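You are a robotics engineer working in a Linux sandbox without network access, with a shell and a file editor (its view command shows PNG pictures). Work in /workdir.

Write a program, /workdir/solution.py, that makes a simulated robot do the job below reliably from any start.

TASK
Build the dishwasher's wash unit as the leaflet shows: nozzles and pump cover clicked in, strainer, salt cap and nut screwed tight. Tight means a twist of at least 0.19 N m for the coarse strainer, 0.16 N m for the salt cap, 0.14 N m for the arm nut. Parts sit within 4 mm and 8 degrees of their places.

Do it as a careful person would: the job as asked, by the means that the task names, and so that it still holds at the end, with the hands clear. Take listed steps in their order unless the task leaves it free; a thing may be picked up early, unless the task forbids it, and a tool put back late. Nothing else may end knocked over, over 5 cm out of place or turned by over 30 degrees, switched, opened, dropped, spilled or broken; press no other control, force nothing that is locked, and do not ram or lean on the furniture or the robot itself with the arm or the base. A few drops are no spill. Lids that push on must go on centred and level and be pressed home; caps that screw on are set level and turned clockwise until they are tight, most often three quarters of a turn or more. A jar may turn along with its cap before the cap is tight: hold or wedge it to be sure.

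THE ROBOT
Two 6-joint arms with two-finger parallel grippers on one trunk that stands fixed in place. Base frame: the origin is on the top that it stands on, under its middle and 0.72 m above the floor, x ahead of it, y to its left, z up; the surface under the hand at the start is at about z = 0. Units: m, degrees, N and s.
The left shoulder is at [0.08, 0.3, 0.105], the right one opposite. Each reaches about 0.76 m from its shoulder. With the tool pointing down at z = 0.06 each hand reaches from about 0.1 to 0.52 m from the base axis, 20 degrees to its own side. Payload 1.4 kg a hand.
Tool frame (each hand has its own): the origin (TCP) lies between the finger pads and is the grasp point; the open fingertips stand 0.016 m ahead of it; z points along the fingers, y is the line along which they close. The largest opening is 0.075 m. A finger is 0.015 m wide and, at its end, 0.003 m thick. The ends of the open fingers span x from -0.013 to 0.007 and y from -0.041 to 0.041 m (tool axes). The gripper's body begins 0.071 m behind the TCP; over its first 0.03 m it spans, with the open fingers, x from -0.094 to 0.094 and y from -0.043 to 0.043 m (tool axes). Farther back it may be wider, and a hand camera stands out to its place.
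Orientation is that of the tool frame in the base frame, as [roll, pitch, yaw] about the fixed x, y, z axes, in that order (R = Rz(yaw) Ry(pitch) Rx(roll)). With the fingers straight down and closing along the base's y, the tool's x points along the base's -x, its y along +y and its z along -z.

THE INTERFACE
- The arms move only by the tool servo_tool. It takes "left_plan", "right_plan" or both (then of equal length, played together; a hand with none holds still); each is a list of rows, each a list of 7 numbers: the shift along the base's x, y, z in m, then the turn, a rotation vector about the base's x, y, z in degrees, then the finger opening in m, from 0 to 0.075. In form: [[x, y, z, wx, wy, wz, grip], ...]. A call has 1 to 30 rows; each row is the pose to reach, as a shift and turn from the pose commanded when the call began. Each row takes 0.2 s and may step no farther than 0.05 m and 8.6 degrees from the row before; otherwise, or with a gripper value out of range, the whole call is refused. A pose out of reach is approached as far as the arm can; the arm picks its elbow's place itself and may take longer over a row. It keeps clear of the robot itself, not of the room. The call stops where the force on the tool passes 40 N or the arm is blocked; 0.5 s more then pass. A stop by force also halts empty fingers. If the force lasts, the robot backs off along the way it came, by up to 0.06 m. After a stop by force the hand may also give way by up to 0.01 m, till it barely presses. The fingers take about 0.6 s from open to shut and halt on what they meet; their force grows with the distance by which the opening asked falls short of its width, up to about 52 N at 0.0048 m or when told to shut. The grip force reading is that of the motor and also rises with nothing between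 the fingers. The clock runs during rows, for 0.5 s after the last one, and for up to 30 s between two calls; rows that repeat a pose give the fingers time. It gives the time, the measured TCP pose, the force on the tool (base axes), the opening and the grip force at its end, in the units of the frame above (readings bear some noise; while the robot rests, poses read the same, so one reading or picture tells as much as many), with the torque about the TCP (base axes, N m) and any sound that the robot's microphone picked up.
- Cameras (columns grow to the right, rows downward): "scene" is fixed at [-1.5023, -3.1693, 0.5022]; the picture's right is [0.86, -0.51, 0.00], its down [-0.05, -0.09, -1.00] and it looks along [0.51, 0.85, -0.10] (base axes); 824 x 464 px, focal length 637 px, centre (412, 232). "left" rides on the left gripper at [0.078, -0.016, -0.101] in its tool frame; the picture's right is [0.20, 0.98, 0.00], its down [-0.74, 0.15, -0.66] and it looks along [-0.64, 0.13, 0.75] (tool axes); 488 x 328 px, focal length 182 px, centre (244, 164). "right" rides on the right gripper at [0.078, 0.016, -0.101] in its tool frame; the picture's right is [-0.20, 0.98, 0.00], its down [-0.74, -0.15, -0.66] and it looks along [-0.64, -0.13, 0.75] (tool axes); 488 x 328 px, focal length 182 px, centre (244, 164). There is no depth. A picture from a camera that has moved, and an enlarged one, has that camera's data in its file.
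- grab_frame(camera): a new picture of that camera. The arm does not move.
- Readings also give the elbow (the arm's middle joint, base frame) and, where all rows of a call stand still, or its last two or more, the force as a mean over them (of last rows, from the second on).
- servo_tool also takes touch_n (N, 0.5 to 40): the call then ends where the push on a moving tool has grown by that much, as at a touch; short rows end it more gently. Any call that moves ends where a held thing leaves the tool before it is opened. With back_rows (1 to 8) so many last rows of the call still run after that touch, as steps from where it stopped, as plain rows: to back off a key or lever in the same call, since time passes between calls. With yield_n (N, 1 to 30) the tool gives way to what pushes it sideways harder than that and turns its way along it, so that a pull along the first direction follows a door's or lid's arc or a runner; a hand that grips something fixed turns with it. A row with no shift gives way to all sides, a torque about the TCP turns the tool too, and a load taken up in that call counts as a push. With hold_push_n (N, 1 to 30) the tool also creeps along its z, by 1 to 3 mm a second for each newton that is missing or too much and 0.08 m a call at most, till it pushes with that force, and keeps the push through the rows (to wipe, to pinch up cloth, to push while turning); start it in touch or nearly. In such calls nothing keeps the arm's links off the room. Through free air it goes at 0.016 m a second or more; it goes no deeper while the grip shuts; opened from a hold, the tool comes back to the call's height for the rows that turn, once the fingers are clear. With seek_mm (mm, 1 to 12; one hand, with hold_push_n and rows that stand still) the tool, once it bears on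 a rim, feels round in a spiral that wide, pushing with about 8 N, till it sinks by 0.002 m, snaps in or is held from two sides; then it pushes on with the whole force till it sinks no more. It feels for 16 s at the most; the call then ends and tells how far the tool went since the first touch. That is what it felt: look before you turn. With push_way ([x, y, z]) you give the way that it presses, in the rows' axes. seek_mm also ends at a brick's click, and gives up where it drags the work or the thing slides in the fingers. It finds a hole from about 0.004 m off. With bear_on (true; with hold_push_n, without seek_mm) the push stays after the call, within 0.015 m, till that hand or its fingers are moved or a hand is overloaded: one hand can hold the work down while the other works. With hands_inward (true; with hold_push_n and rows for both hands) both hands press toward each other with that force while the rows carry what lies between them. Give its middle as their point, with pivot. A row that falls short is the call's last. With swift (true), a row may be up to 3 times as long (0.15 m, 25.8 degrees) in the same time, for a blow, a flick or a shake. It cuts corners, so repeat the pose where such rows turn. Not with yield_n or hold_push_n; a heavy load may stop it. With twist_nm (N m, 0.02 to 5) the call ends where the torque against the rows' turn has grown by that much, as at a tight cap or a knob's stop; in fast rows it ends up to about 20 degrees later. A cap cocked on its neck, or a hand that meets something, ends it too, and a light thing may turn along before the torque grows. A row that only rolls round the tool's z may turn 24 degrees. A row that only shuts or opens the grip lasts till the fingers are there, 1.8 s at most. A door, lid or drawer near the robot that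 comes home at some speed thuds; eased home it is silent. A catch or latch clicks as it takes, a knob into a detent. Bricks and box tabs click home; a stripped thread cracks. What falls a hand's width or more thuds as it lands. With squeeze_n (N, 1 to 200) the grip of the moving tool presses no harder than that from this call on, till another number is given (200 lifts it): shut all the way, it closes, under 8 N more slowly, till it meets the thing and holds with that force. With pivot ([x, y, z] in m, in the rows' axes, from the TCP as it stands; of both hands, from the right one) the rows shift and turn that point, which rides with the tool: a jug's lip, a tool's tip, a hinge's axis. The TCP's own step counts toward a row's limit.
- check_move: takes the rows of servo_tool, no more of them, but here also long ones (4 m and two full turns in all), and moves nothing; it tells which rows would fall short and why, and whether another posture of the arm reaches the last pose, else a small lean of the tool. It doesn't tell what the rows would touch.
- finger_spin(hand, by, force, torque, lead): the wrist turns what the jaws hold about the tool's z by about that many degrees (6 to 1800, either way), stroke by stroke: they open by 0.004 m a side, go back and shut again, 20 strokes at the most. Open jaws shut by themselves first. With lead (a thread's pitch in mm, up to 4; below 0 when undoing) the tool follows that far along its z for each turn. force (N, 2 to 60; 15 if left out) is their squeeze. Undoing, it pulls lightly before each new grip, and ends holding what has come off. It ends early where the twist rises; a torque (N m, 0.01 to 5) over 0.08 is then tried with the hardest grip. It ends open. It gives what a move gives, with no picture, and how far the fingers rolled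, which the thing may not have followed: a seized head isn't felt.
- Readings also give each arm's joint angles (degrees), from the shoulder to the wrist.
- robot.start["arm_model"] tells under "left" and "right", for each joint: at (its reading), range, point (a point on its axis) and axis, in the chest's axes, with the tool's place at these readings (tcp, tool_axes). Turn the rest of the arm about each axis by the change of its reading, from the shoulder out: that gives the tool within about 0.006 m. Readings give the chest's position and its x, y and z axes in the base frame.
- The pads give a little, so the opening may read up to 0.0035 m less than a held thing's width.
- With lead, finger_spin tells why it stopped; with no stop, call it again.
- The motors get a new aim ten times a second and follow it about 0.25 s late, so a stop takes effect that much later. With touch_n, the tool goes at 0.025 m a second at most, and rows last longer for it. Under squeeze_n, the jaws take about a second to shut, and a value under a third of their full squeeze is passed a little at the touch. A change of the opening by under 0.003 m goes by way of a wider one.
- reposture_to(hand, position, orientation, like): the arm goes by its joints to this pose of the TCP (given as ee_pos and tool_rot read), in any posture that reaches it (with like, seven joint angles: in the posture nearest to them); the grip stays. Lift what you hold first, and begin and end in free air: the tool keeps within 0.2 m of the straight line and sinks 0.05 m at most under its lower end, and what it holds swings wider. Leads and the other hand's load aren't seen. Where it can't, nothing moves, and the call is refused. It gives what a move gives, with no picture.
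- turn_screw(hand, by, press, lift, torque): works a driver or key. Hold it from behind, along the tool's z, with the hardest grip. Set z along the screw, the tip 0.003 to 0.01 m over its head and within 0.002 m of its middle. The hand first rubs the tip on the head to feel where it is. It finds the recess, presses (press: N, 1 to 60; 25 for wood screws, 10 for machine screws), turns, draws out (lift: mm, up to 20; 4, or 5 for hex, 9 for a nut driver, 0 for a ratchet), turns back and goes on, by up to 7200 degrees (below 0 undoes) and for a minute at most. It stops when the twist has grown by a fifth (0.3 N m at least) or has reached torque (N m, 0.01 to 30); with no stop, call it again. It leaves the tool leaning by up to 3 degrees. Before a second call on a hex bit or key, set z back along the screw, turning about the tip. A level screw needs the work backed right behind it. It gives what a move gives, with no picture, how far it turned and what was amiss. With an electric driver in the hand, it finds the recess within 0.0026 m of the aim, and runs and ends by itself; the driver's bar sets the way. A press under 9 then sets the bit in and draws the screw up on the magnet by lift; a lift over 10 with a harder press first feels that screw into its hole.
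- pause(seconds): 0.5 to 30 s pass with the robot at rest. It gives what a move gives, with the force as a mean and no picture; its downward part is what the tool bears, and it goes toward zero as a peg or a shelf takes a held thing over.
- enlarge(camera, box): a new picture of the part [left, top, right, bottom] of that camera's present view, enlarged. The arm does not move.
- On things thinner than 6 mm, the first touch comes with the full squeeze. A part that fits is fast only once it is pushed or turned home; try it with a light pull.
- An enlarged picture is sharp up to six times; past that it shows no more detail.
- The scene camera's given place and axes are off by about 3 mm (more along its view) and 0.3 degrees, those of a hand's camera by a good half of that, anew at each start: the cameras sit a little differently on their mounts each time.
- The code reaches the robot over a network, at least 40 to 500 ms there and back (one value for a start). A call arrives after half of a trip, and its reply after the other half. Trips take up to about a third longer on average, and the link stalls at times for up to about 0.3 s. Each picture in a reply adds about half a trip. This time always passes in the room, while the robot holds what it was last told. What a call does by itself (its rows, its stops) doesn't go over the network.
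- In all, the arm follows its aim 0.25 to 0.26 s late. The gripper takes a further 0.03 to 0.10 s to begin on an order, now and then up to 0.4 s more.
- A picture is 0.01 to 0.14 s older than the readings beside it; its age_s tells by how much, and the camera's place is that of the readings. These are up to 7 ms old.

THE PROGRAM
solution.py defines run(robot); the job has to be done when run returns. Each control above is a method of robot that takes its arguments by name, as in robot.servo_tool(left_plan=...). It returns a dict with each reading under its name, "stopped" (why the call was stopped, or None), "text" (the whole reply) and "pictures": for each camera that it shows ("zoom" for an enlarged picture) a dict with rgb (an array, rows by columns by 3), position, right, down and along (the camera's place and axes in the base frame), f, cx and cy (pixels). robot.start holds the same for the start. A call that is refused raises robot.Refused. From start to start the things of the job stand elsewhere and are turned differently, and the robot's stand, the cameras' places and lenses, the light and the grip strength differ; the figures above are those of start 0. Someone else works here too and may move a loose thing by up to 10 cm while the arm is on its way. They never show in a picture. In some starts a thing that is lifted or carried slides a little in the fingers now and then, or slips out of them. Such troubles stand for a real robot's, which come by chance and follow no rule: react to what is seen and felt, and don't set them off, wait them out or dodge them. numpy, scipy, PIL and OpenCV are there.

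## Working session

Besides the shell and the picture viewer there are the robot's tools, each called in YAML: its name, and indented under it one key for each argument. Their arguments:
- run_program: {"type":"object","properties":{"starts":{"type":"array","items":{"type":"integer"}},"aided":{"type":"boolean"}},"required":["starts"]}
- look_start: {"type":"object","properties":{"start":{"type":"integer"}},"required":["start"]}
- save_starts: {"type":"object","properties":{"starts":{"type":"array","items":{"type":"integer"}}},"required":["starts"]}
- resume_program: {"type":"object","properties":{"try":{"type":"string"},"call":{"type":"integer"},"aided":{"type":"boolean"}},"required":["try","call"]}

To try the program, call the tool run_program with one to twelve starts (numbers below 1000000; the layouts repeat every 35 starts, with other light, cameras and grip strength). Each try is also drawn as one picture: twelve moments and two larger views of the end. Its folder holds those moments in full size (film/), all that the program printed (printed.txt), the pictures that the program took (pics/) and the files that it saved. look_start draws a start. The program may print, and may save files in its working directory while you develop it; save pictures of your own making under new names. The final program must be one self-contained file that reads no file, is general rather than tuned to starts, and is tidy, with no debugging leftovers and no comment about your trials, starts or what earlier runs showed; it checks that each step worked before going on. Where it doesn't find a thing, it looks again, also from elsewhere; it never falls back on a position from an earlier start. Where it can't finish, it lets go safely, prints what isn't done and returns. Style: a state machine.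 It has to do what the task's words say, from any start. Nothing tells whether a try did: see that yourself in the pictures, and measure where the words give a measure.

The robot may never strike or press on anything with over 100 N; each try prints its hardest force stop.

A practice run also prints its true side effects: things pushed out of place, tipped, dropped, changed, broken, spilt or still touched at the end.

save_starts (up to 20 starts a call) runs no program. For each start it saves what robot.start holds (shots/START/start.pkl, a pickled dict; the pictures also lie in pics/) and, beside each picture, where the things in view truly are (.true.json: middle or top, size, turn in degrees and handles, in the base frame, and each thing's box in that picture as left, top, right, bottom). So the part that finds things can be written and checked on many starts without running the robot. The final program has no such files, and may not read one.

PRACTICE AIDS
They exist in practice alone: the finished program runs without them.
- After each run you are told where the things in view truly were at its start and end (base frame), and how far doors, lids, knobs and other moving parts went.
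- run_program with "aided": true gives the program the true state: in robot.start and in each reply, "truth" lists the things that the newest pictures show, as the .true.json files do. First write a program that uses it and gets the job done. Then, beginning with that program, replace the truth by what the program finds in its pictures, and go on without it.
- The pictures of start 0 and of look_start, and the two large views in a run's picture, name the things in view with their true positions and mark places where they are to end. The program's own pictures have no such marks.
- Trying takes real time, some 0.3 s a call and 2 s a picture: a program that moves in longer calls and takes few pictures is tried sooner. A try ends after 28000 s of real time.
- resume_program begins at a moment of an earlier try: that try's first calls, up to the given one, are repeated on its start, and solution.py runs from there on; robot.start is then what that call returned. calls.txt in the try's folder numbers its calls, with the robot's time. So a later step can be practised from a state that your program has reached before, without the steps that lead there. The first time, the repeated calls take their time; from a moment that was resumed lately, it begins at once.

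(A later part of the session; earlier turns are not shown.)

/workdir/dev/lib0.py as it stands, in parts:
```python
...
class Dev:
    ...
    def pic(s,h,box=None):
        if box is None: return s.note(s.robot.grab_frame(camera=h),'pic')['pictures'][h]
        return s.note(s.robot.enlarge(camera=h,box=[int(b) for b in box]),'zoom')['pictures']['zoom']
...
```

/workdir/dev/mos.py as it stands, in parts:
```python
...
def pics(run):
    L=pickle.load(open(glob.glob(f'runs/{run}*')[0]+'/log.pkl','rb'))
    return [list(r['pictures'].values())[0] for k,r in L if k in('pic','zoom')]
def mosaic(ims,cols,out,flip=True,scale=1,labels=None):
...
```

View /workdir/pics/a.png

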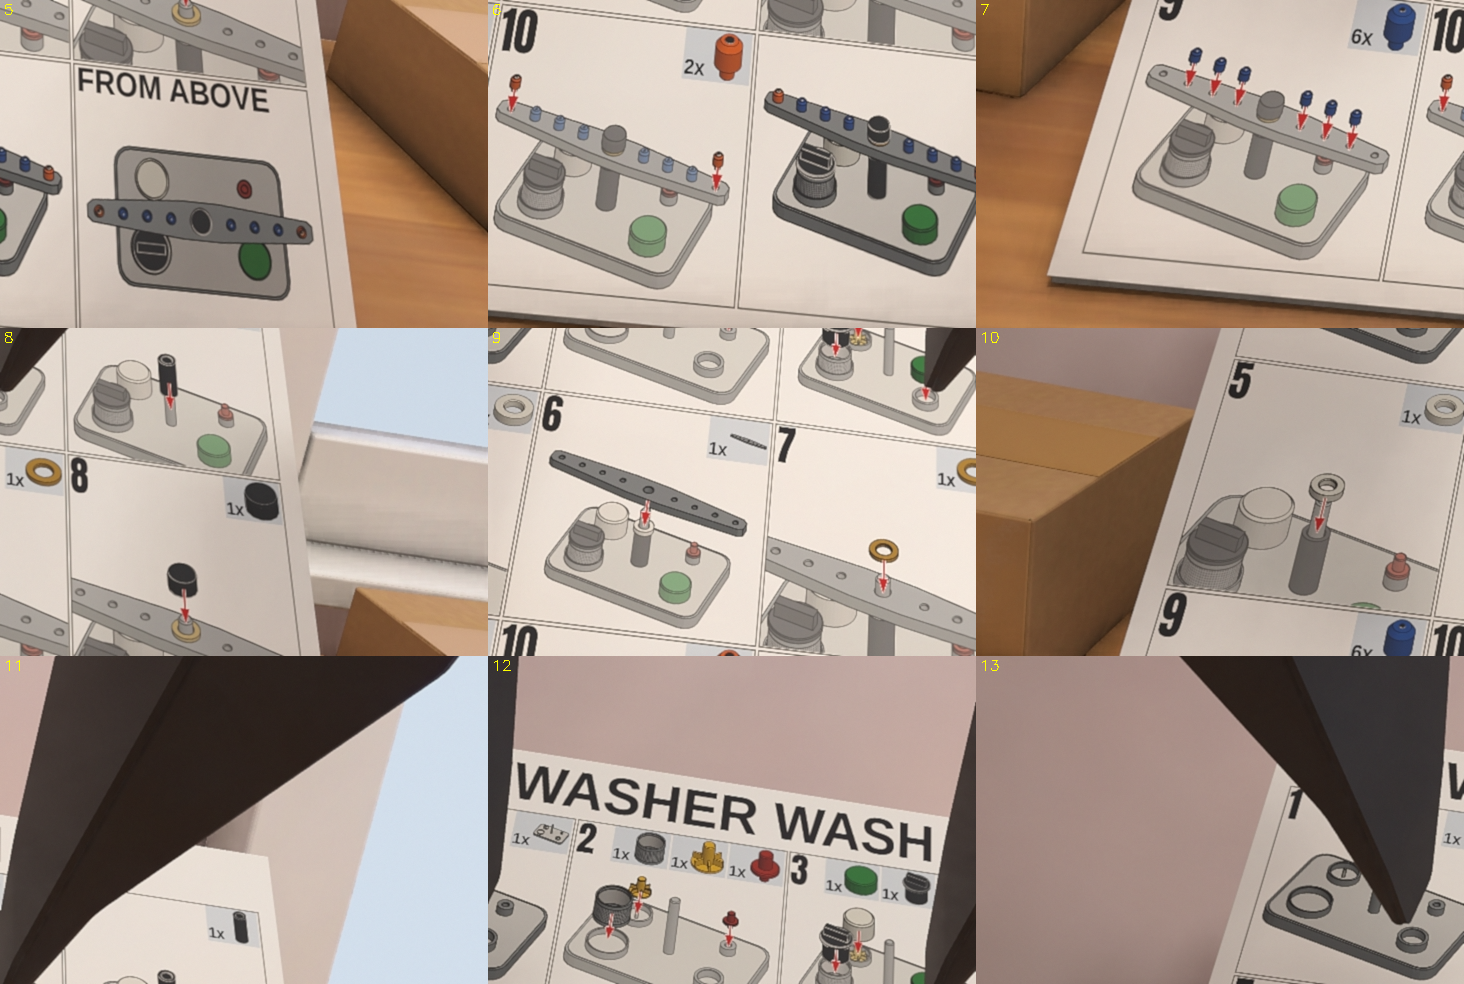

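View /workdir/pics/b.png

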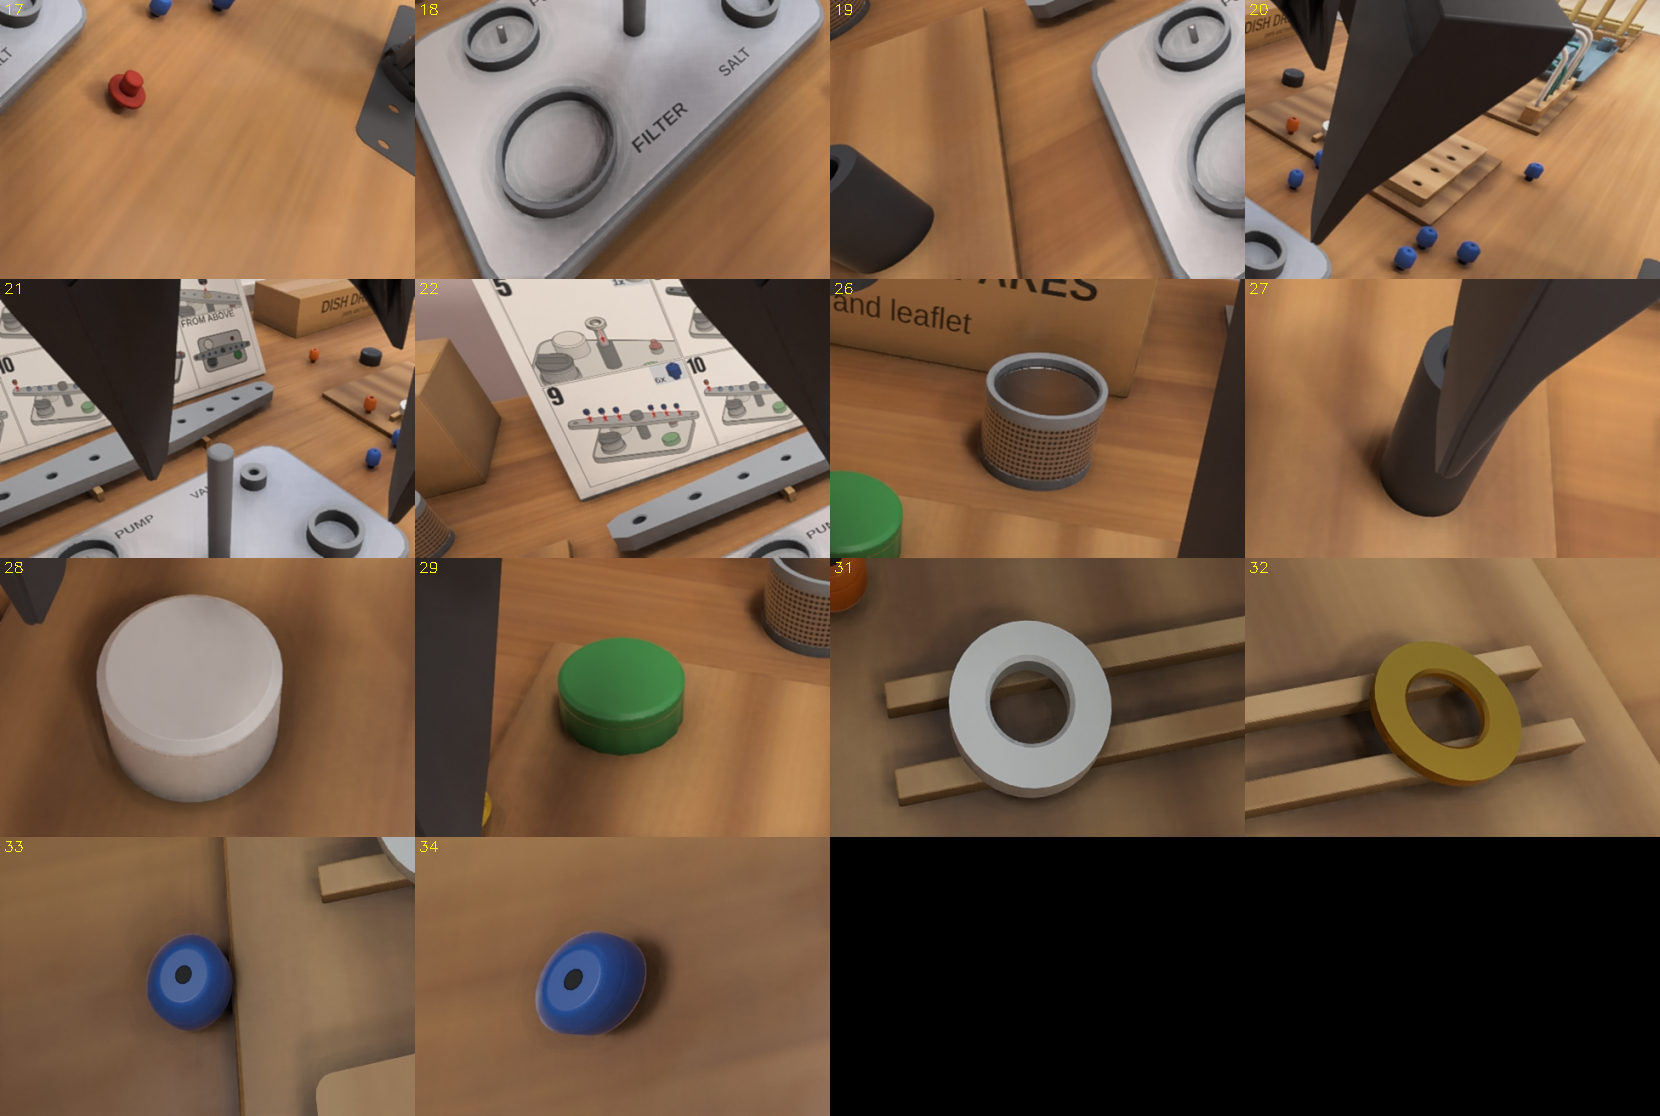

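```bash
cd /workdir && python - <<'E'
import pickle,numpy as np
L=pickle.load(open('runs/012_start0/log.pkl','rb'))
k,r=[x for x in L if x[0]=='pic'][3]
print({k:v for k,v in r.items() if k not in('pictures','truth')})
print({k:v for k,v in r['pictures']['left'].items() if k!='rgb'})
print(r['truth'][:3])
k,r=[x for x in L if x[0]=='servo'][7]
print(r['text'])
E
cat shots/0/pics/000_left.true.json | head -50
```

```text
{'stopped': None, 'text': 'taken', 'taken': ''}
{'position': array([0.1602, 0.0476, 0.2299]), 'right': array([-0.1869,  0.9545, -0.2326]), 'down': array([0.4109, 0.2909, 0.864 ]), 'along': array([ 0.8923,  0.0658, -0.4466]), 'f': 182.0, 'cx': 244.0, 'cy': 164.0, 'age_s': 0.032}
[{'name': 'sump plate', 'centre': [0.338, 0.007, 0.062], 'size': [0.27, 0.176, 0.123], 'yaw': -87.0, 'tilt': 0, 'foot_top_z': [0.0, 0.123]}, {'name': 'pump impeller', 'centre': [0.402, 0.412, 0.019], 'size': [0.034, 0.033, 0.027], 'yaw': -127.0, 'tilt': 25, 'foot_top_z': [-0.003, 0.041]}, {'name': 'mesh sleeve', 'centre': [0.572, 0.288, 0.02], 'size': [0.055, 0.055, 0.04], 'yaw': 169.0, 'tilt': 0, 'foot_top_z': [0.0, 0.04]}]
time_s: 19.5
left_ee_pos: [0.3096, 0.2998, 0.2501]
left_tool_rot: [179.9, 22.0, 179.9]
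left_wrist_force: [0.8, 0.0, -1.1]
left_ft_torque: [0.03, 0.01, 0.0]
left_opening: 0.075
left_finger_force: 0.1
left_joint angles: [0.1, -8.6, 0.0, 83.1, 83.5, 90.0, 0.0]
left_elbow: [0.0394, 0.2988, 0.3675]
right_ee_pos: [0.3113, -0.3002, 0.2516]
right_tool_rot: [-179.9, 22.6, -179.9]
right_wrist_force: [0.7, -0.5, -0.2]
right_ft_torque: [0.02, 0.0, -0.03]
right_opening: 0.0749
right_finger_force: 0.1
right_joint angles: [0.0, -8.8, 0.0, 83.0, 83.1, 90.1, -0.1]
right_elbow: [0.0377, -0.3004, 0.3664]
left joints allow a turn about the tool's z of: [120.0, -120.0]
chest position: [-0.0001, -0.0, 0.105]
chest axes: [[1.0, 0.0, 0.0], [0.0, 1.0, 0.0], [0.0, 0.0, 1.0]]
{"time_s": 0.0, "things": [{"name": "sump plate", "centre": [0.338, 0.007, 0.062], "size": [0.27, 0.176, 0.123], "yaw": -87.0, "tilt": 0, "foot_top_z": [0.0, 0.123], "box": [0, 0, 105, 84]}, {"name": "pump impeller", "centre": [0.402, 0.412, 0.019], "size": [0.034, 0.033, 0.027], "yaw": -127.0, "tilt": 25, "foot_top_z": [-0.003, 0.041], "box": [319, 111, 352, 140]}, {"name": "mesh sleeve", "centre": [0.572, 0.288, 0.02], "size": [0.055, 0.055, 0.04], "yaw": 169.0, "tilt": 0, "foot_top_z": [0.0, 0.04], "box": [197, 181, 233, 221]}, {"name": "arm pillar", "centre": [0.369, 0.237, 0.039], "size": [0.027, 0.027, 0.062], "yaw": 144.0, "tilt": 0, "foot_top_z": [0.008, 0.07], "box": [154, 40, 208, 92]}, {"name": "bearing ring", "centre": [0.383, -0.307, 0.02], "size": [0.033, 0.033, 0.008], "yaw": -91.0, "tilt": 0, "foot_top_z": [0.016, 0.024]}, {"name": "wash arm", "centre": [0.501, -0.012, 0.019], "size": [0.36, 0.048, 0.014], "yaw": -85.0, "tilt": 0, "foot_top_z": [0.012, 0.026], "box": [0, 106, 137, 154]}, {"name": "thrust washer", "centre": [0.382, -0.397, 0.018], "size": [0.031, 0.031, 0.004], "yaw": -91.0, "tilt":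 0, "foot_top_z": [0.016, 0.02]}, {"name": "pump cover", "centre": [0.343, 0.328, 0.025], "size": [0.054, 0.054, 0.034], "yaw": 146.0, "tilt": 0, "foot_top_z": [0.008, 0.042], "box": [263, 17, 330, 91]}, {"name": "salt cap", "centre": [0.476, 0.361, 0.019], "size": [0.052, 0.052, 0.021], "yaw": 24.0, "tilt": 0, "foot_top_z": [0.008, 0.029], "box": [258, 147, 289, 184]}, {"name": "arm nut", "centre": [0.524, -0.405, 0.011], "size": [0.034, 0.034, 0.021], "yaw": 95.0, "tilt": 0, "foot_top_z": [0.0, 0.021]}, {"name": "spray nozzle", "centre": [0.362, -0.25, 0.011], "size": [0.015, 0.015, 0.022], "yaw": 36.0, "tilt": 0, "foot_top_z": [0.0, 0.022]}, {"name": "spray nozzle", "centre": [0.356, -0.197, 0.011], "size": [0.015, 0.015, 0.022], "yaw": 151.0, "tilt": 0, "foot_top_z": [0.0, 0.022]}, {"name": "drive nozzle", "centre": [0.42, -0.27, 0.019], "size": [0.015, 0.015, 0.022], "yaw": -5.0, "tilt": 0, "foot_top_z": [0.008, 0.03]}, {"name": "drive nozzle", "centre": [0.57, -0.325, 0.011], "size": [0.015, 0.015, 0.022], "yaw": 67.0, "tilt": 0, "foot_top_z": [0.0, 0.022]}, {"name": "sump board", "centre": [0.391, 0.3, 0.012], "size": [0.21, 0.25, 0.024], "yaw": -90.0, "tilt": 0, "foot_top_z": [0.0, 0.024], "box": [147, 0, 402, 179]}, {"name": "nozzle board", "centre": [0.362, -0.352, 0.01], "size": [0.19, 0.25, 0.02], "yaw": -91.0, "tilt": 0, "foot_top_z": [0.0, 0.02]}]}
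```

```bash
cd /workdir && cat > dev/vis0.py <<'E'
import numpy as np, cv2
from scipy.spatial.transform import Rotation as Rot
np.set_printoptions(precision=4,suppress=True,linewidth=200)
def rv(v): return Rot.from_rotvec(np.radians(np.asarray(v,float))).as_matrix()
def unrv(R): return np.degrees(Rot.from_matrix(R).as_rotvec())
def pose(p=(0,0,0),R=np.eye(3)):
    T=np.eye(4);T[:3,:3]=R;T[:3,3]=p;return T
def inv(T): return pose(-T[:3,:3].T@T[:3,3],T[:3,:3].T)
def xf(T,P): return np.asarray(P)@T[:3,:3].T+T[:3,3]
def unit(v): return v/np.maximum(np.linalg.norm(v,axis=-1,keepdims=True),1e-12)
def twist(d): return pose(d[:3],Rot.from_rotvec(d[3:6]).as_matrix())
class Lathe:
    """profile in mm, running anticlockwise round the material in the (r,z) plane"""
    def __init__(s,prof,at=(0,0),n=40,skip=()):
        s.p=np.array(prof,float)/1000;s.at=np.array([at[0],at[1],0])/1000;s.n=n;s.skip=skip
    def edges(s,eye):
        e=eye-s.at;P=[];T=[]
        a=np.arange(s.n)*2*np.pi/s.n;c,sn,o=np.cos(a),np.sin(a),np.zeros(s.n)
        for i,(r,z) in enumerate(s.p):
            if r>0 and i not in s.skip:
                P.append(np.c_[r*c,r*sn,z+o]);T.append(np.c_[-sn,c,o])
        for (r0,z0),(r1,z1) in zip(s.p,s.p[1:]):
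            if z1-z0<0.0025: continue
            k=(r1-r0)/(z1-z0);h=np.arccos(np.clip((r0+k*(e[2]-z0))/np.hypot(*e[:2]),-1,1))
            m=int(np.clip((z1-z0)/0.002,3,25));t=(np.arange(m)+.5)/m
            for b in np.arctan2(e[1],e[0])+np.array([h,-h]):
                r=r0+t*(r1-r0)+2e-5
                P.append(np.c_[r*np.cos(b),r*np.sin(b),z0+t*(z1-z0)]);T.append(np.tile(unit(np.array([k*np.cos(b),k*np.sin(b),1])),(m,1)))
        return np.vstack(P)+s.at,np.vstack(T)
    def hides(s,P,eye):
        Q=P-s.at;D=unit(eye-P);hit=np.zeros(len(P),bool);far=np.linalg.norm(eye-P,axis=1)
        with np.errstate(all='ignore'):
          for (r0,z0),(r1,z1) in zip(s.p,s.p[1:]):
            if z0==z1:
                t=(z0-Q[:,2])/D[:,2];r=np.hypot(Q[:,0]+t*D[:,0],Q[:,1]+t*D[:,1])
                hit|=(t>2e-4)&(t<far)&((r-r0)*(r-r1)<0);continue
            k=(r1-r0)/(z1-z0);r=r0+k*(Q[:,2]-z0)
            A=D[:,0]**2+D[:,1]**2-(k*D[:,2])**2;B=Q[:,0]*D[:,0]+Q[:,1]*D[:,1]-r*k*D[:,2];C=Q[:,0]**2+Q[:,1]**2-r*r
            w=np.sqrt(B*B-A*C)
            for t in((-B-w)/A,(-B+w)/A):
                z=Q[:,2]+t*D[:,2];hit|=(t>2e-4)&(t<far)&((z-z0)*(z-z1)<0)
        return hit
class Slab:
    """convex outline (mm, anticlockwise) between two heights"""
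    def __init__(s,outline,z0,z1,per=None,levels=None):
        s.o=np.array(outline,float)/1000;s.z=np.array([z0,z1])/1000
        d=np.roll(s.o,-1,0)-s.o;s.d=d;n=unit(np.c_[d[:,1],-d[:,0]])
        s.N=np.vstack([np.c_[n,0*n[:,0]],[0,0,1],[0,0,-1]]);s.c=np.r_[(n*s.o).sum(1),s.z[1],-s.z[0]]
        s.per=per or [max(1,int(l/0.006)) for l in np.linalg.norm(d,axis=1)];s.levels=s.z if levels is None else np.array(levels)/1000
    def edges(s,eye):
        P=np.vstack([o+np.outer((np.arange(m)+.5)/m,d) for o,d,m in zip(s.o,s.d,s.per)]);T=np.repeat(unit(s.d),s.per,0)
        return np.vstack([np.c_[P,0*P[:,0]+z] for z in s.levels]),np.vstack([np.c_[T,0*P[:,0]]]*len(s.levels))
    def hides(s,P,eye):
        D=eye-P;a=D@s.N.T;b=s.c-1e-5-P@s.N.T
        with np.errstate(all='ignore'):
            t=b/a
        return np.where(a<0,t,0).max(1).clip(0)<np.where(a>=0,t,1).min(1).clip(None,1)
def rrect(a,b,r,n=6):
    return [(sx*(a-r)+r*np.cos(t),sy*(b-r)+r*np.sin(t)) for k,(sx,sy) in enumerate(((1,1),(-1,1),(-1,-1),(1,-1))) for t in np.pi/2*(k+np.linspace(0,1,n))]
def samples(model,eye):
    E=[m.edges(eye) for m in model];return np.vstack([e[0] for e in E]),np.vstack([e[1] for e in E])
def visible(model,P,eye):
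    v=np.ones(len(P),bool)
    for m in model: v[v]=~m.hides(P[v],eye)
    return v
class Pic:
    def __init__(s,c):
        s.rgb=c['rgb'];s.f=c['f'];s.c=np.array([c['cx'],c['cy']])-0.5
        s.T=pose(c['position'],Rot.from_matrix(np.c_[c['right'],c['down'],c['along']]).as_matrix())
        s.im=cv2.GaussianBlur(s.rgb.astype(np.float32),(0,0),0.6);s.free=None
    def px(s,Q): return s.c+s.f*Q[...,:2]/np.maximum(Q[...,2:],1e-3)
    def normals(s,Q,T):
        t=unit(T[:,:2]*Q[:,2:]-Q[:,:2]*T[:,2:]);return np.c_[-t[:,1],t[:,0]]
    def jac(s,Q,n):
        g=np.c_[n,-(n*Q[:,:2]).sum(1)/Q[:,2]]*s.f/Q[:,2:];return g
    def inside(s,Q,m=3):
        u=s.px(Q);h,w=s.rgb.shape[:2];ok=(Q[:,2]>0.02)&(u[:,0]>m)&(u[:,0]<w-m-1)&(u[:,1]>m)&(u[:,1]<h-m-1)
        if s.free is not None: ok[ok]=s.free[u[ok,1].astype(int),u[ok,0].astype(int)]
        return ok
    def profiles(s,u,n,L,step=1.):
        d=np.arange(-L-1,L+2)*step;t=np.c_[n[:,1],-n[:,0]];A=0
        for k in(-1,0,1):
            X=(u[:,None]+d[None,:,None]*n[:,None]+k*t[:,None]).astype(np.float32)
            A=A+cv2.remap(s.im,X[...,0],X[...,1],cv2.INTER_CUBIC,borderMode=cv2.BORDER_REPLICATE)/3
        return np.linalg.norm(A[:,2:]-A[:,:-2],axis=2)/(2*step)
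def draw(pic,model,CT,k=3,col=(0,255,0),im=None):
    eye=inv(CT)[:3,3];P,T=samples(model,eye);Q=xf(CT,P[visible(model,P,eye)]);Q=Q[pic.inside(Q)]
    if im is None: im=cv2.resize(pic.rgb,None,fx=k,fy=k,interpolation=cv2.INTER_CUBIC)
    for u in (pic.px(Q)+.5)*k-.5: cv2.circle(im,(int(u[0]*16),int(u[1]*16)),14,col,-1,cv2.LINE_AA,4)
    return im
E
cat > dev/t.py <<'E'
import sys;sys.path.insert(0,'dev')
from vis0 import *
import pickle
from mos import mosaic
L=pickle.load(open('runs/012_start0/log.pkl','rb'))
R=[r for k,r in L if k in('pic','zoom')]
t=R[8]['truth'][0];print(t)
TP=pose([*t['centre'][:2],0],rv([0,0,t['yaw']]))
ims=[]
for i in (9,13,15,20,38,44):
    p=Pic(list(R[i]['pictures'].values())[0])
    X,Y=np.meshgrid(np.arange(-160,160,.7),np.arange(115,-115,-.7))
    u=p.px(xf(inv(p.T)@TP,np.stack([X,Y,0*X+16],-1)/1000)).astype(np.float32)
    im=cv2.remap(p.rgb,u[...,0],u[...,1],cv2.INTER_CUBIC)
    ims.append(im)
mosaic(ims,3,'pics/a.png',flip=False)
E
python dev/t.py
```

```text
{'name': 'sump plate', 'centre': [0.338, 0.007, 0.062], 'size': [0.27, 0.176, 0.123], 'yaw': -87.0, 'tilt': 0, 'foot_top_z': [0.0, 0.123]}
```

View /workdir/pics/a.png

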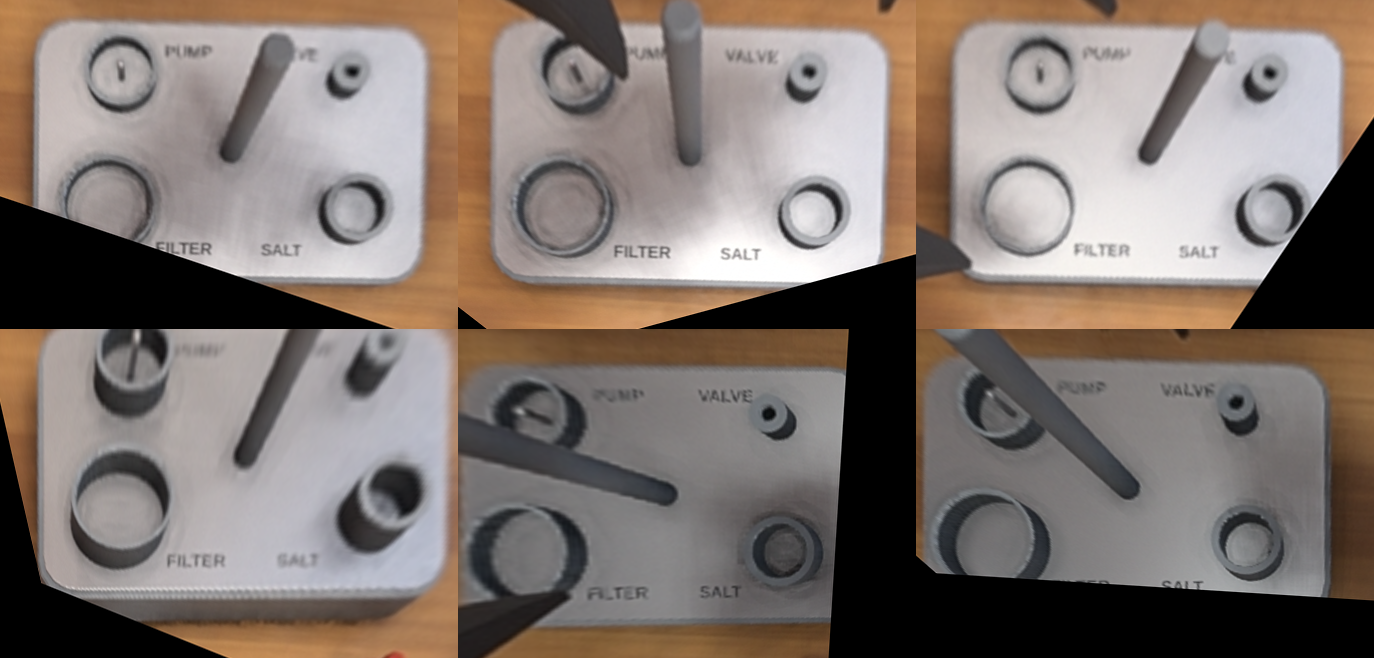

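```bash
cd /workdir && python - <<'E'
import sys;sys.path.insert(0,'dev')
from mos import *
P=pics('012_start0')
ims=[(255*(P[i]['rgb']/255.)**0.6).astype(np.uint8) for i in (0,2,4,6)]
mosaic(ims,2,'pics/a.png',scale=1.8,flip=False)
ims=[(255*(P[i]['rgb']/255.)**0.6).astype(np.uint8) for i in (1,3,5,7,33,35)]
mosaic(ims,3,'pics/b.png',scale=1.1,flip=False)
E
```

```text
(no output)
```

View /workdir/pics/a.png

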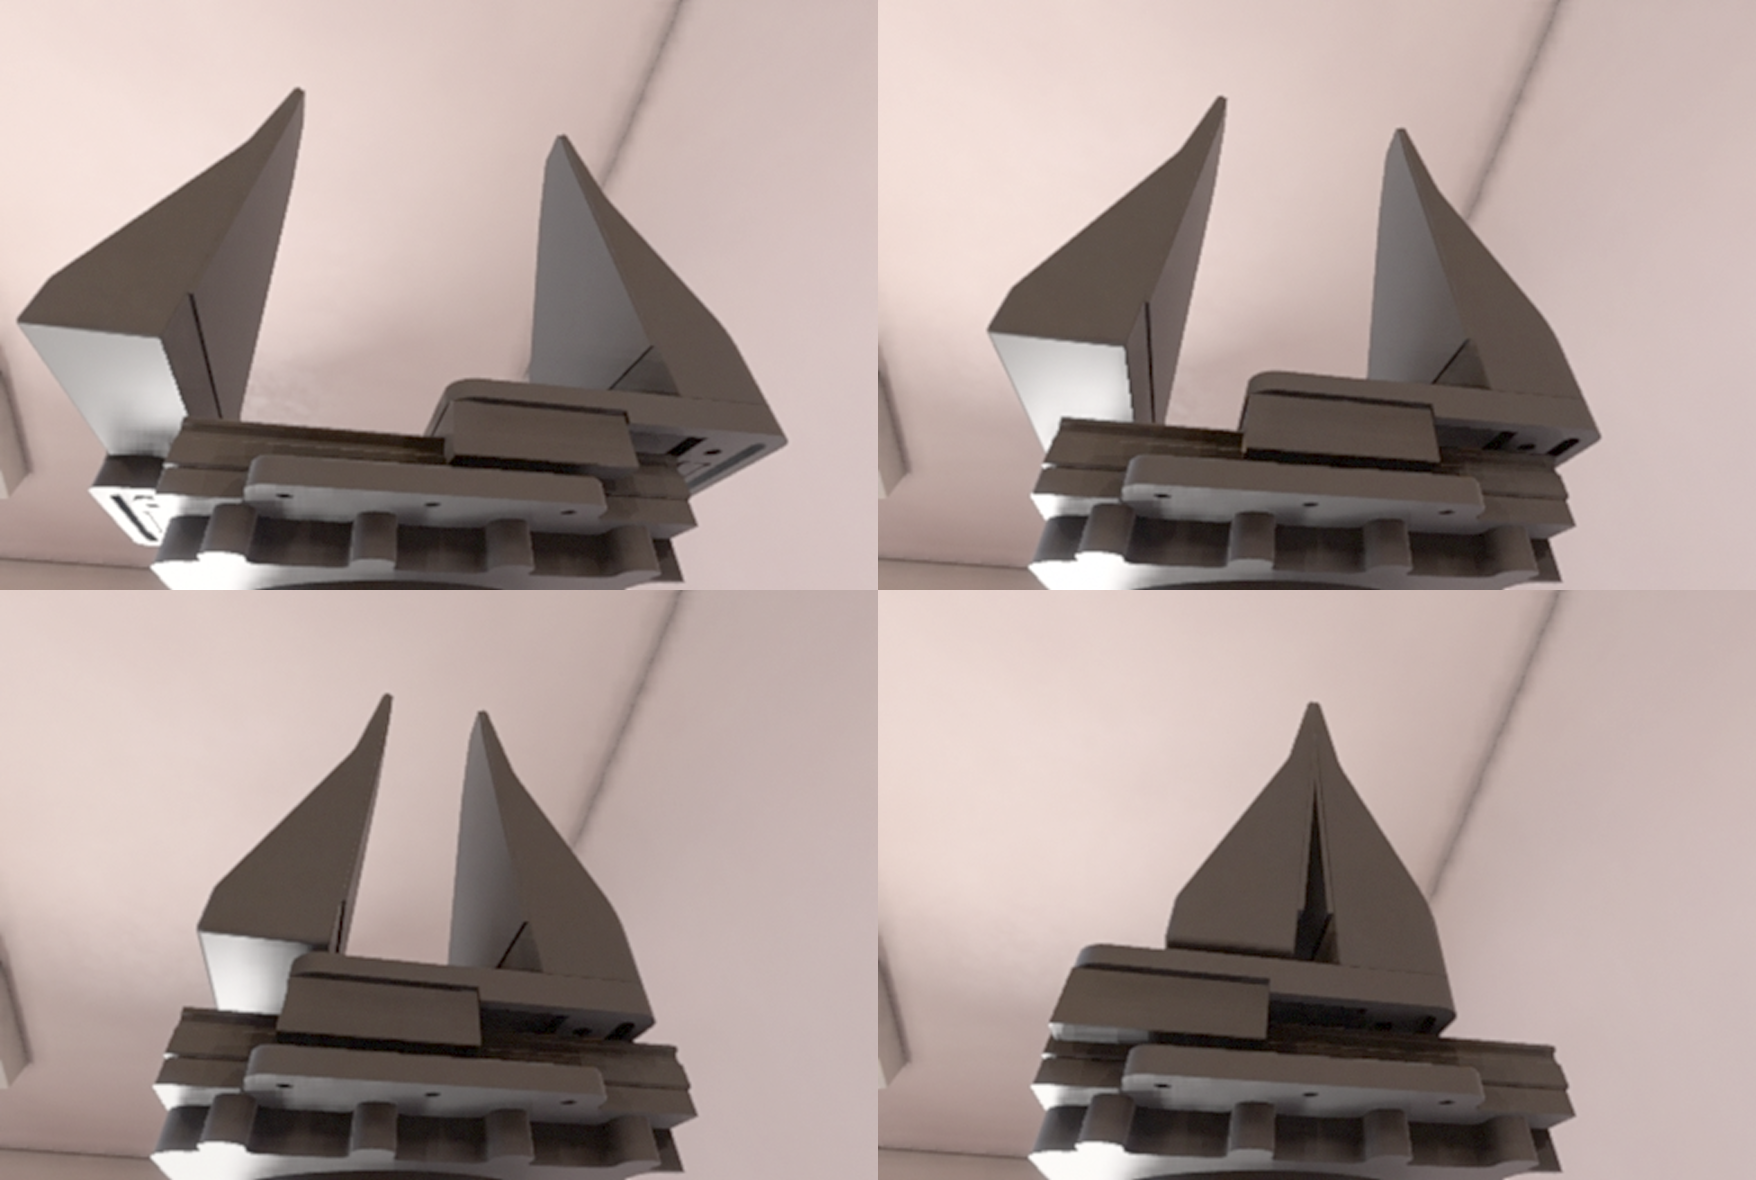

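View /workdir/pics/b.png

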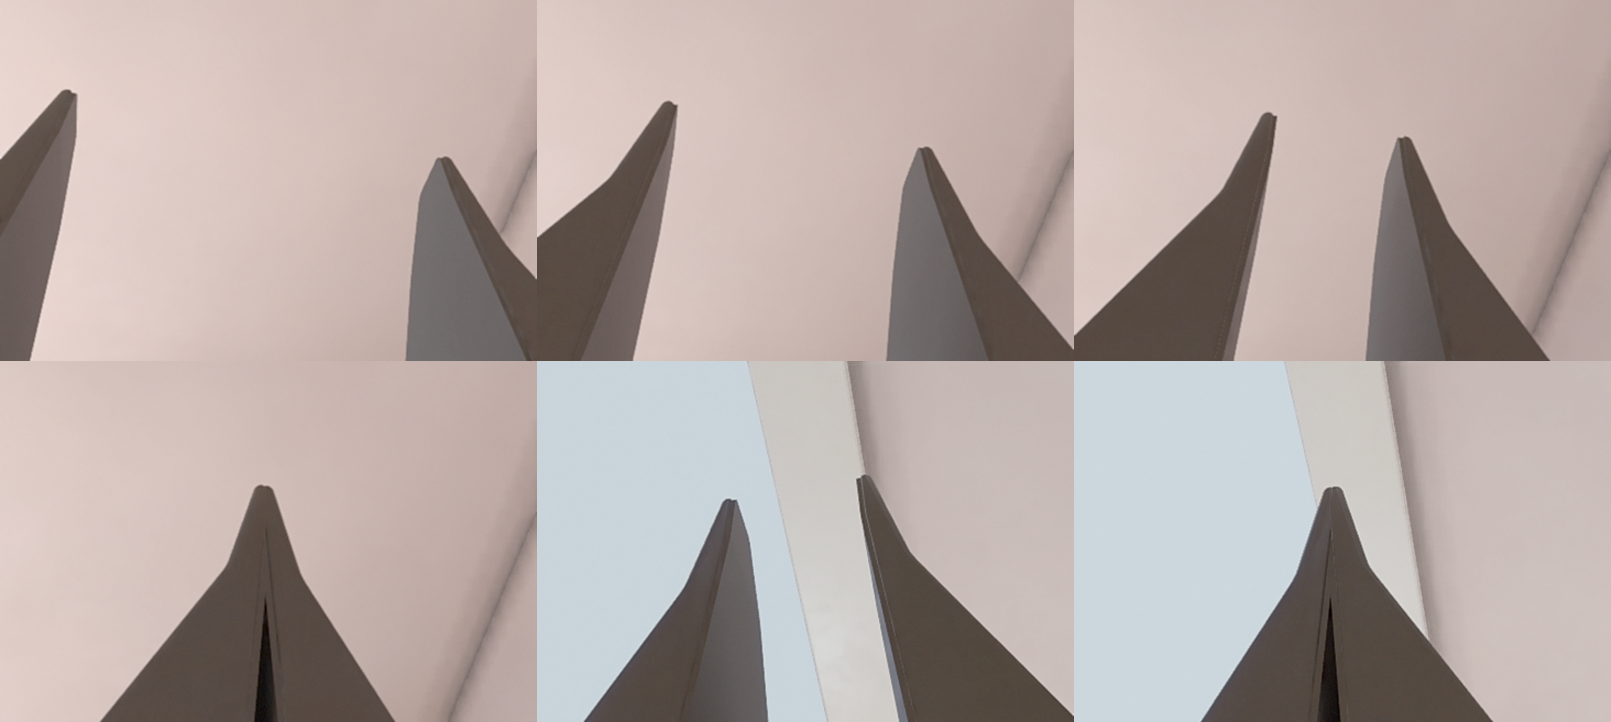

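```bash
cd /workdir && cat > dev/t.py <<'E'
import sys;sys.path.insert(0,'dev')
from vis0 import *
import pickle
from scipy.optimize import least_squares
L=pickle.load(open('runs/012_start0/log.pkl','rb'))
R=[];last=None
for k,r in L:
    if k=='servo': last=r
    else: R.append((r,last))
cams=[]
for i in (0,2,4,6):
    r,s=R[i];p=Pic(r['pictures']['zoom'])
    T=pose(s['left_ee_pos'],Rot.from_euler('xyz',s['left_tool_rot'],degrees=True).as_matrix())
    cams.append((p,inv(p.T)@T,s['left_opening']));print(s['left_opening'],(inv(T)@p.T)[:3].ravel())
pts={'-tip':[(304,92),(348,99),(392,107),(436,114)],'-knee':[(250,140),(304,151),(358,157),(411,170)],'-sh':[(50,277),(135,287),(216,296),(300,305)],
'-base':[(17,320),(109,330),(198,339),(288,352)],'-bin':[(161,338),(248,347),(329,357)],'-pad':[(190,293),(266,302),(341,311)],
'+tip':[(557,137),(518,129),(478,122)],'+far':[(546,162),(511,155),(471,145)],'+knee':[(610,202),(560,190),(514,182),(461,173)],'+sh':[(728,330),(675,328),(619,322)],'+base':[(767,403),(706,399),(641,393)],'+br':[(788,441),(724,437),(655,433),(578,426)],
'+car':[(455,382),(377,375),(303,363),(213,356)],'+pad':[(653,346),(591,340),(527,332)]}
for n,U in pts.items():
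    sg=1 if n[0]=='+' else -1
    f=lambda X:np.concatenate([(p.px(xf(CT,X+[0,sg*o/2,0]))+.5)*1.8-u for (p,CT,o),u in zip(cams,U)])
    r=least_squares(f,[0,0,0.]);print(n,r.x*1000,np.abs(r.fun).max().round(1))
E
python dev/t.py
```

```text
0.0749 [ 0.2021 -0.7388 -0.6429  0.0782  0.9794  0.1516  0.1336 -0.016  -0.0012 -0.6566  0.7542 -0.1009]
0.0501 [ 0.2022 -0.7388 -0.6428  0.0782  0.9793  0.152   0.1333 -0.016  -0.0007 -0.6565  0.7543 -0.1009]
0.0252 [ 0.2021 -0.7389 -0.6428  0.0783  0.9794  0.1521  0.1332 -0.0159 -0.0006 -0.6564  0.7544 -0.1008]
0.0 [ 0.202  -0.7389 -0.6428  0.0781  0.9794  0.1519  0.1332 -0.0158 -0.0008 -0.6565  0.7543 -0.101 ]
-tip [ 8.7791 -1.7619 11.8371] 0.7
-knee [ 10.2083  -8.0152 -15.7476] 3.2
-sh [ 11.21   -25.091  -57.3601] 2.0
-base [ 10.8039 -25.1598 -64.8213] 4.0
-bin [  9.6522  -6.1262 -64.5823] 0.9
-pad [  8.5594  -5.7236 -55.6627] 0.8
+tip [ 7.3451 -1.251  14.073 ] 0.9
+far [-2.3502 -0.7407 14.4978] 2.8
+knee [ 12.305    3.6606 -18.1783] 3.6
+sh [  4.8737  25.1938 -48.0024] 3.0
+base [  7.2243  22.8954 -64.163 ] 1.3
+br [  8.74    21.5065 -71.3796] 2.3
+car [  7.3828 -35.7541 -65.4875] 4.0
+pad [  8.507    2.7113 -55.6548] 0.7
```

```bash
cd /workdir && cat >> dev/vis0.py <<'E'
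from scipy.spatial import ConvexHull
class Hull:
    def __init__(s,V,step=4):
        V=np.array(V,float)/1000;h=ConvexHull(V);s.V=V[h.vertices]
        eq=np.unique(h.equations.round(7),axis=0);s.N=eq[:,:3];s.c=-eq[:,3]
        P=[];T=[];F=[]
        for i,(tri,nb) in enumerate(zip(h.simplices,h.neighbors)):
            for k,j in enumerate(nb):
                n1,n2=h.equations[i,:3],h.equations[j,:3]
                if j>i and n1@n2<0.9999:
                    a,b=V[np.delete(tri,k)];m=max(1,int(np.linalg.norm(b-a)*1000/step))
                    P.append(a+np.outer((np.arange(m)+.5)/m,b-a));T+=[unit(b-a)]*m;F+=[(n1,n2)]*m
        s.P=np.vstack(P);s.T=np.array(T);s.F=np.array(F);s.sharp=(s.F[:,0]*s.F[:,1]).sum(1)<0.8
    def edges(s,eye):
        front=np.einsum('ijk,ik->ij',s.F,eye-s.P)>0;k=(front[:,0]!=front[:,1])|(front[:,0]&s.sharp)
        return s.P[k],s.T[k]
    hides=Slab.hides
def field(pic,sigma):
    if not hasattr(pic,'fl'):
        gx=cv2.Sobel(pic.im,-1,1,0)/8;gy=cv2.Sobel(pic.im,-1,0,1)/8
        a,b,c=(gx*gx).sum(2),(gx*gy).sum(2),(gy*gy).sum(2);m=a+c+60
        pic.fl={0:np.dstack([(a-c)/m,2*b/m])}
        if pic.free is not None: pic.fl[0][~pic.free]=0
    if sigma not in pic.fl: pic.fl[sigma]=cv2.GaussianBlur(pic.fl[0],(0,0),sigma)
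    return pic.fl[sigma]
def seen(pic,model,CT):
    eye=inv(CT)[:3,3];P,T=samples(model,eye);k=pic.inside(xf(CT,P));k[k]=visible(model,P[k],eye)
    P=P[k];Q=xf(CT,P);return P,Q,pic.normals(Q,T[k]@CT[:3,:3].T),k
def search(pic,model,CT,A,sigmas=(4,3,2,1.5,1),K=1500,seed=0):
    """A: 6 x m, prior spread of a twist in the camera frame"""
    rng=np.random.default_rng(seed);P,Q,n,_=seen(pic,model,CT)
    if len(P)<20: return CT,0
    k=rng.permutation(len(P))[:250];Q=Q[k];n=n[k];o=np.c_[n[:,0]**2-n[:,1]**2,2*n[:,0]*n[:,1]]
    m=A.shape[1];Z=rng.normal(size=(2*K,m))
    for sg in sigmas:
        D=Z@A.T;X=Q@Rot.from_rotvec(D[:,3:]).as_matrix().transpose(0,2,1)+D[:,None,:3];u=pic.px(X).astype(np.float32)
        sc=(cv2.remap(field(pic,sg),u[...,0],u[...,1],cv2.INTER_LINEAR)*o).sum(2).mean(1)-0.002*(Z*Z).sum(1)
        b=np.argsort(-sc)[:40];best=Z[b[0]];top=sc[b[0]];E=Z[b]
        Z=E[rng.integers(0,40,K)];Z=Z+0.6*rng.multivariate_normal(np.zeros(m),np.cov(E.T)+1e-4*np.eye(m),K);Z[0]=best
    return twist(A@best)@CT,top
def match(pic,Q,n,L,step=1.):
    G=pic.profiles(pic.px(Q),n,L+1,step);c=G[:,1:-1];d=np.arange(-L,L+1)
    peak=(c>=G[:,:-2])&(c>=G[:,2:]);sc=peak*c/(c+4)*np.exp(-.5*(d/(0.7*L))**2);j=sc.argmax(1);i=np.arange(len(j))
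    a,b,c=G[i,j],G[i,j+1],G[i,j+2];e=(d[j]+.5*(a-c)/np.minimum(a-2*b+c,-1e-6)).clip(-L,L)*step
    return e,np.where(sc[i,j]>0,b*b/(b*b+25),0)
def refine(pic,model,CT,A,Ls=(4,3,2,2,2),CT0=None):
    CT0=CT if CT0 is None else CT0;I=np.linalg.pinv(A@A.T)
    for L in Ls:
        P,Q,n,k=seen(pic,model,CT);e,w=match(pic,Q,n,L);g=pic.jac(Q,n);J=np.c_[g,np.cross(Q,g)]
        D=CT@inv(CT0);x=np.r_[D[:3,3],np.radians(unrv(D[:3,:3]))];d=np.zeros(6)
        for _ in range(4):
            W=w/(1+((e-J@d)/(0.25*L))**2);H=J.T@(J*W[:,None])
            d=np.linalg.solve(H+I,J.T@(W*e)-I@x)
        CT=twist(d)@CT
    r=e-J@d
    return CT,(w*(np.abs(r)<0.7)).mean(),(k,e-J@d,w)
def finger(side,gap):
    f=lambda V:Hull([(x,side*(y+gap*500),z) for x,y,z in V])
    knee=[(7,0,-16),(7,6,-16),(-25,0,-16),(-25,6,-16)]
    return [f([(7,0,16),(7,2.5,16),(-4,0,16),(-4,2.5,16)]+knee),f(knee+[(7,24,-53),(7,24,-71),(7,4.5,-71),(-70,4.5,-71),(-70,24,-71)])]
def hand_mask(pic,CT,gap,grow=2.5):
    m=np.zeros(pic.rgb.shape[:2],np.uint8)
    body=[(x,y,z) for x in(-60,9) for y in(-50,50) for z in(-64,-95)]
    for V in [h.V for s in(1,-1) for h in finger(s,gap)]+[np.array(body)/1000]:
        u=pic.px(xf(CT,V));cv2.fillConvexPoly(m,cv2.convexHull(np.round(u*16).astype(np.int32)),1,8,4)
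    return cv2.distanceTransform(1-m,cv2.DIST_L2,3)>grow*pic.f/182+1
def load(run):
    import pickle,glob
    L=pickle.load(open(glob.glob(f'runs/{run}')[0]+'/log.pkl','rb'));out=[];last=None
    for k,r in L:
        if k not in('pic','zoom'):
            if 'left_ee_pos' in r: last=r
            continue
        p=Pic(list(r['pictures'].values())[0]);p.truth=r.get('truth');p.read=last
        p.hand=min(('left','right'),key=lambda h:np.linalg.norm(last[h+'_ee_pos']-p.T[:3,3]));h=p.hand
        p.tool=pose(last[h+'_ee_pos'],Rot.from_euler('xyz',last[h+'_tool_rot'],degrees=True).as_matrix());p.gap=last[h+'_opening']
        p.q=np.array(last[h+'_joint angles'])[[0,1,3,4,5,6]]
        out.append(p)
    return out
E
cat > dev/t.py <<'E'
import sys;sys.path.insert(0,'dev')
from vis0 import *
from mos import mosaic
P=load('012_start0')
ims=[]
for i in (0,4,28,32):
    p=P[i];p.rgb=(255*(p.rgb/255.)**0.6).astype(np.uint8)
    im=draw(p,finger(1,p.gap)+finger(-1,p.gap),inv(p.T)@p.tool,k=2)
    m=cv2.resize(hand_mask(p,inv(p.T)@p.tool,p.gap).astype(np.uint8),None,fx=2,fy=2)
    cv2.drawContours(im,cv2.findContours(m,1,1)[0],-1,(255,0,0),1);ims.append(im)
mosaic(ims,2,'pics/a.png',flip=False,scale=0.8)
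E
python dev/t.py
```

```text
(no output)
```

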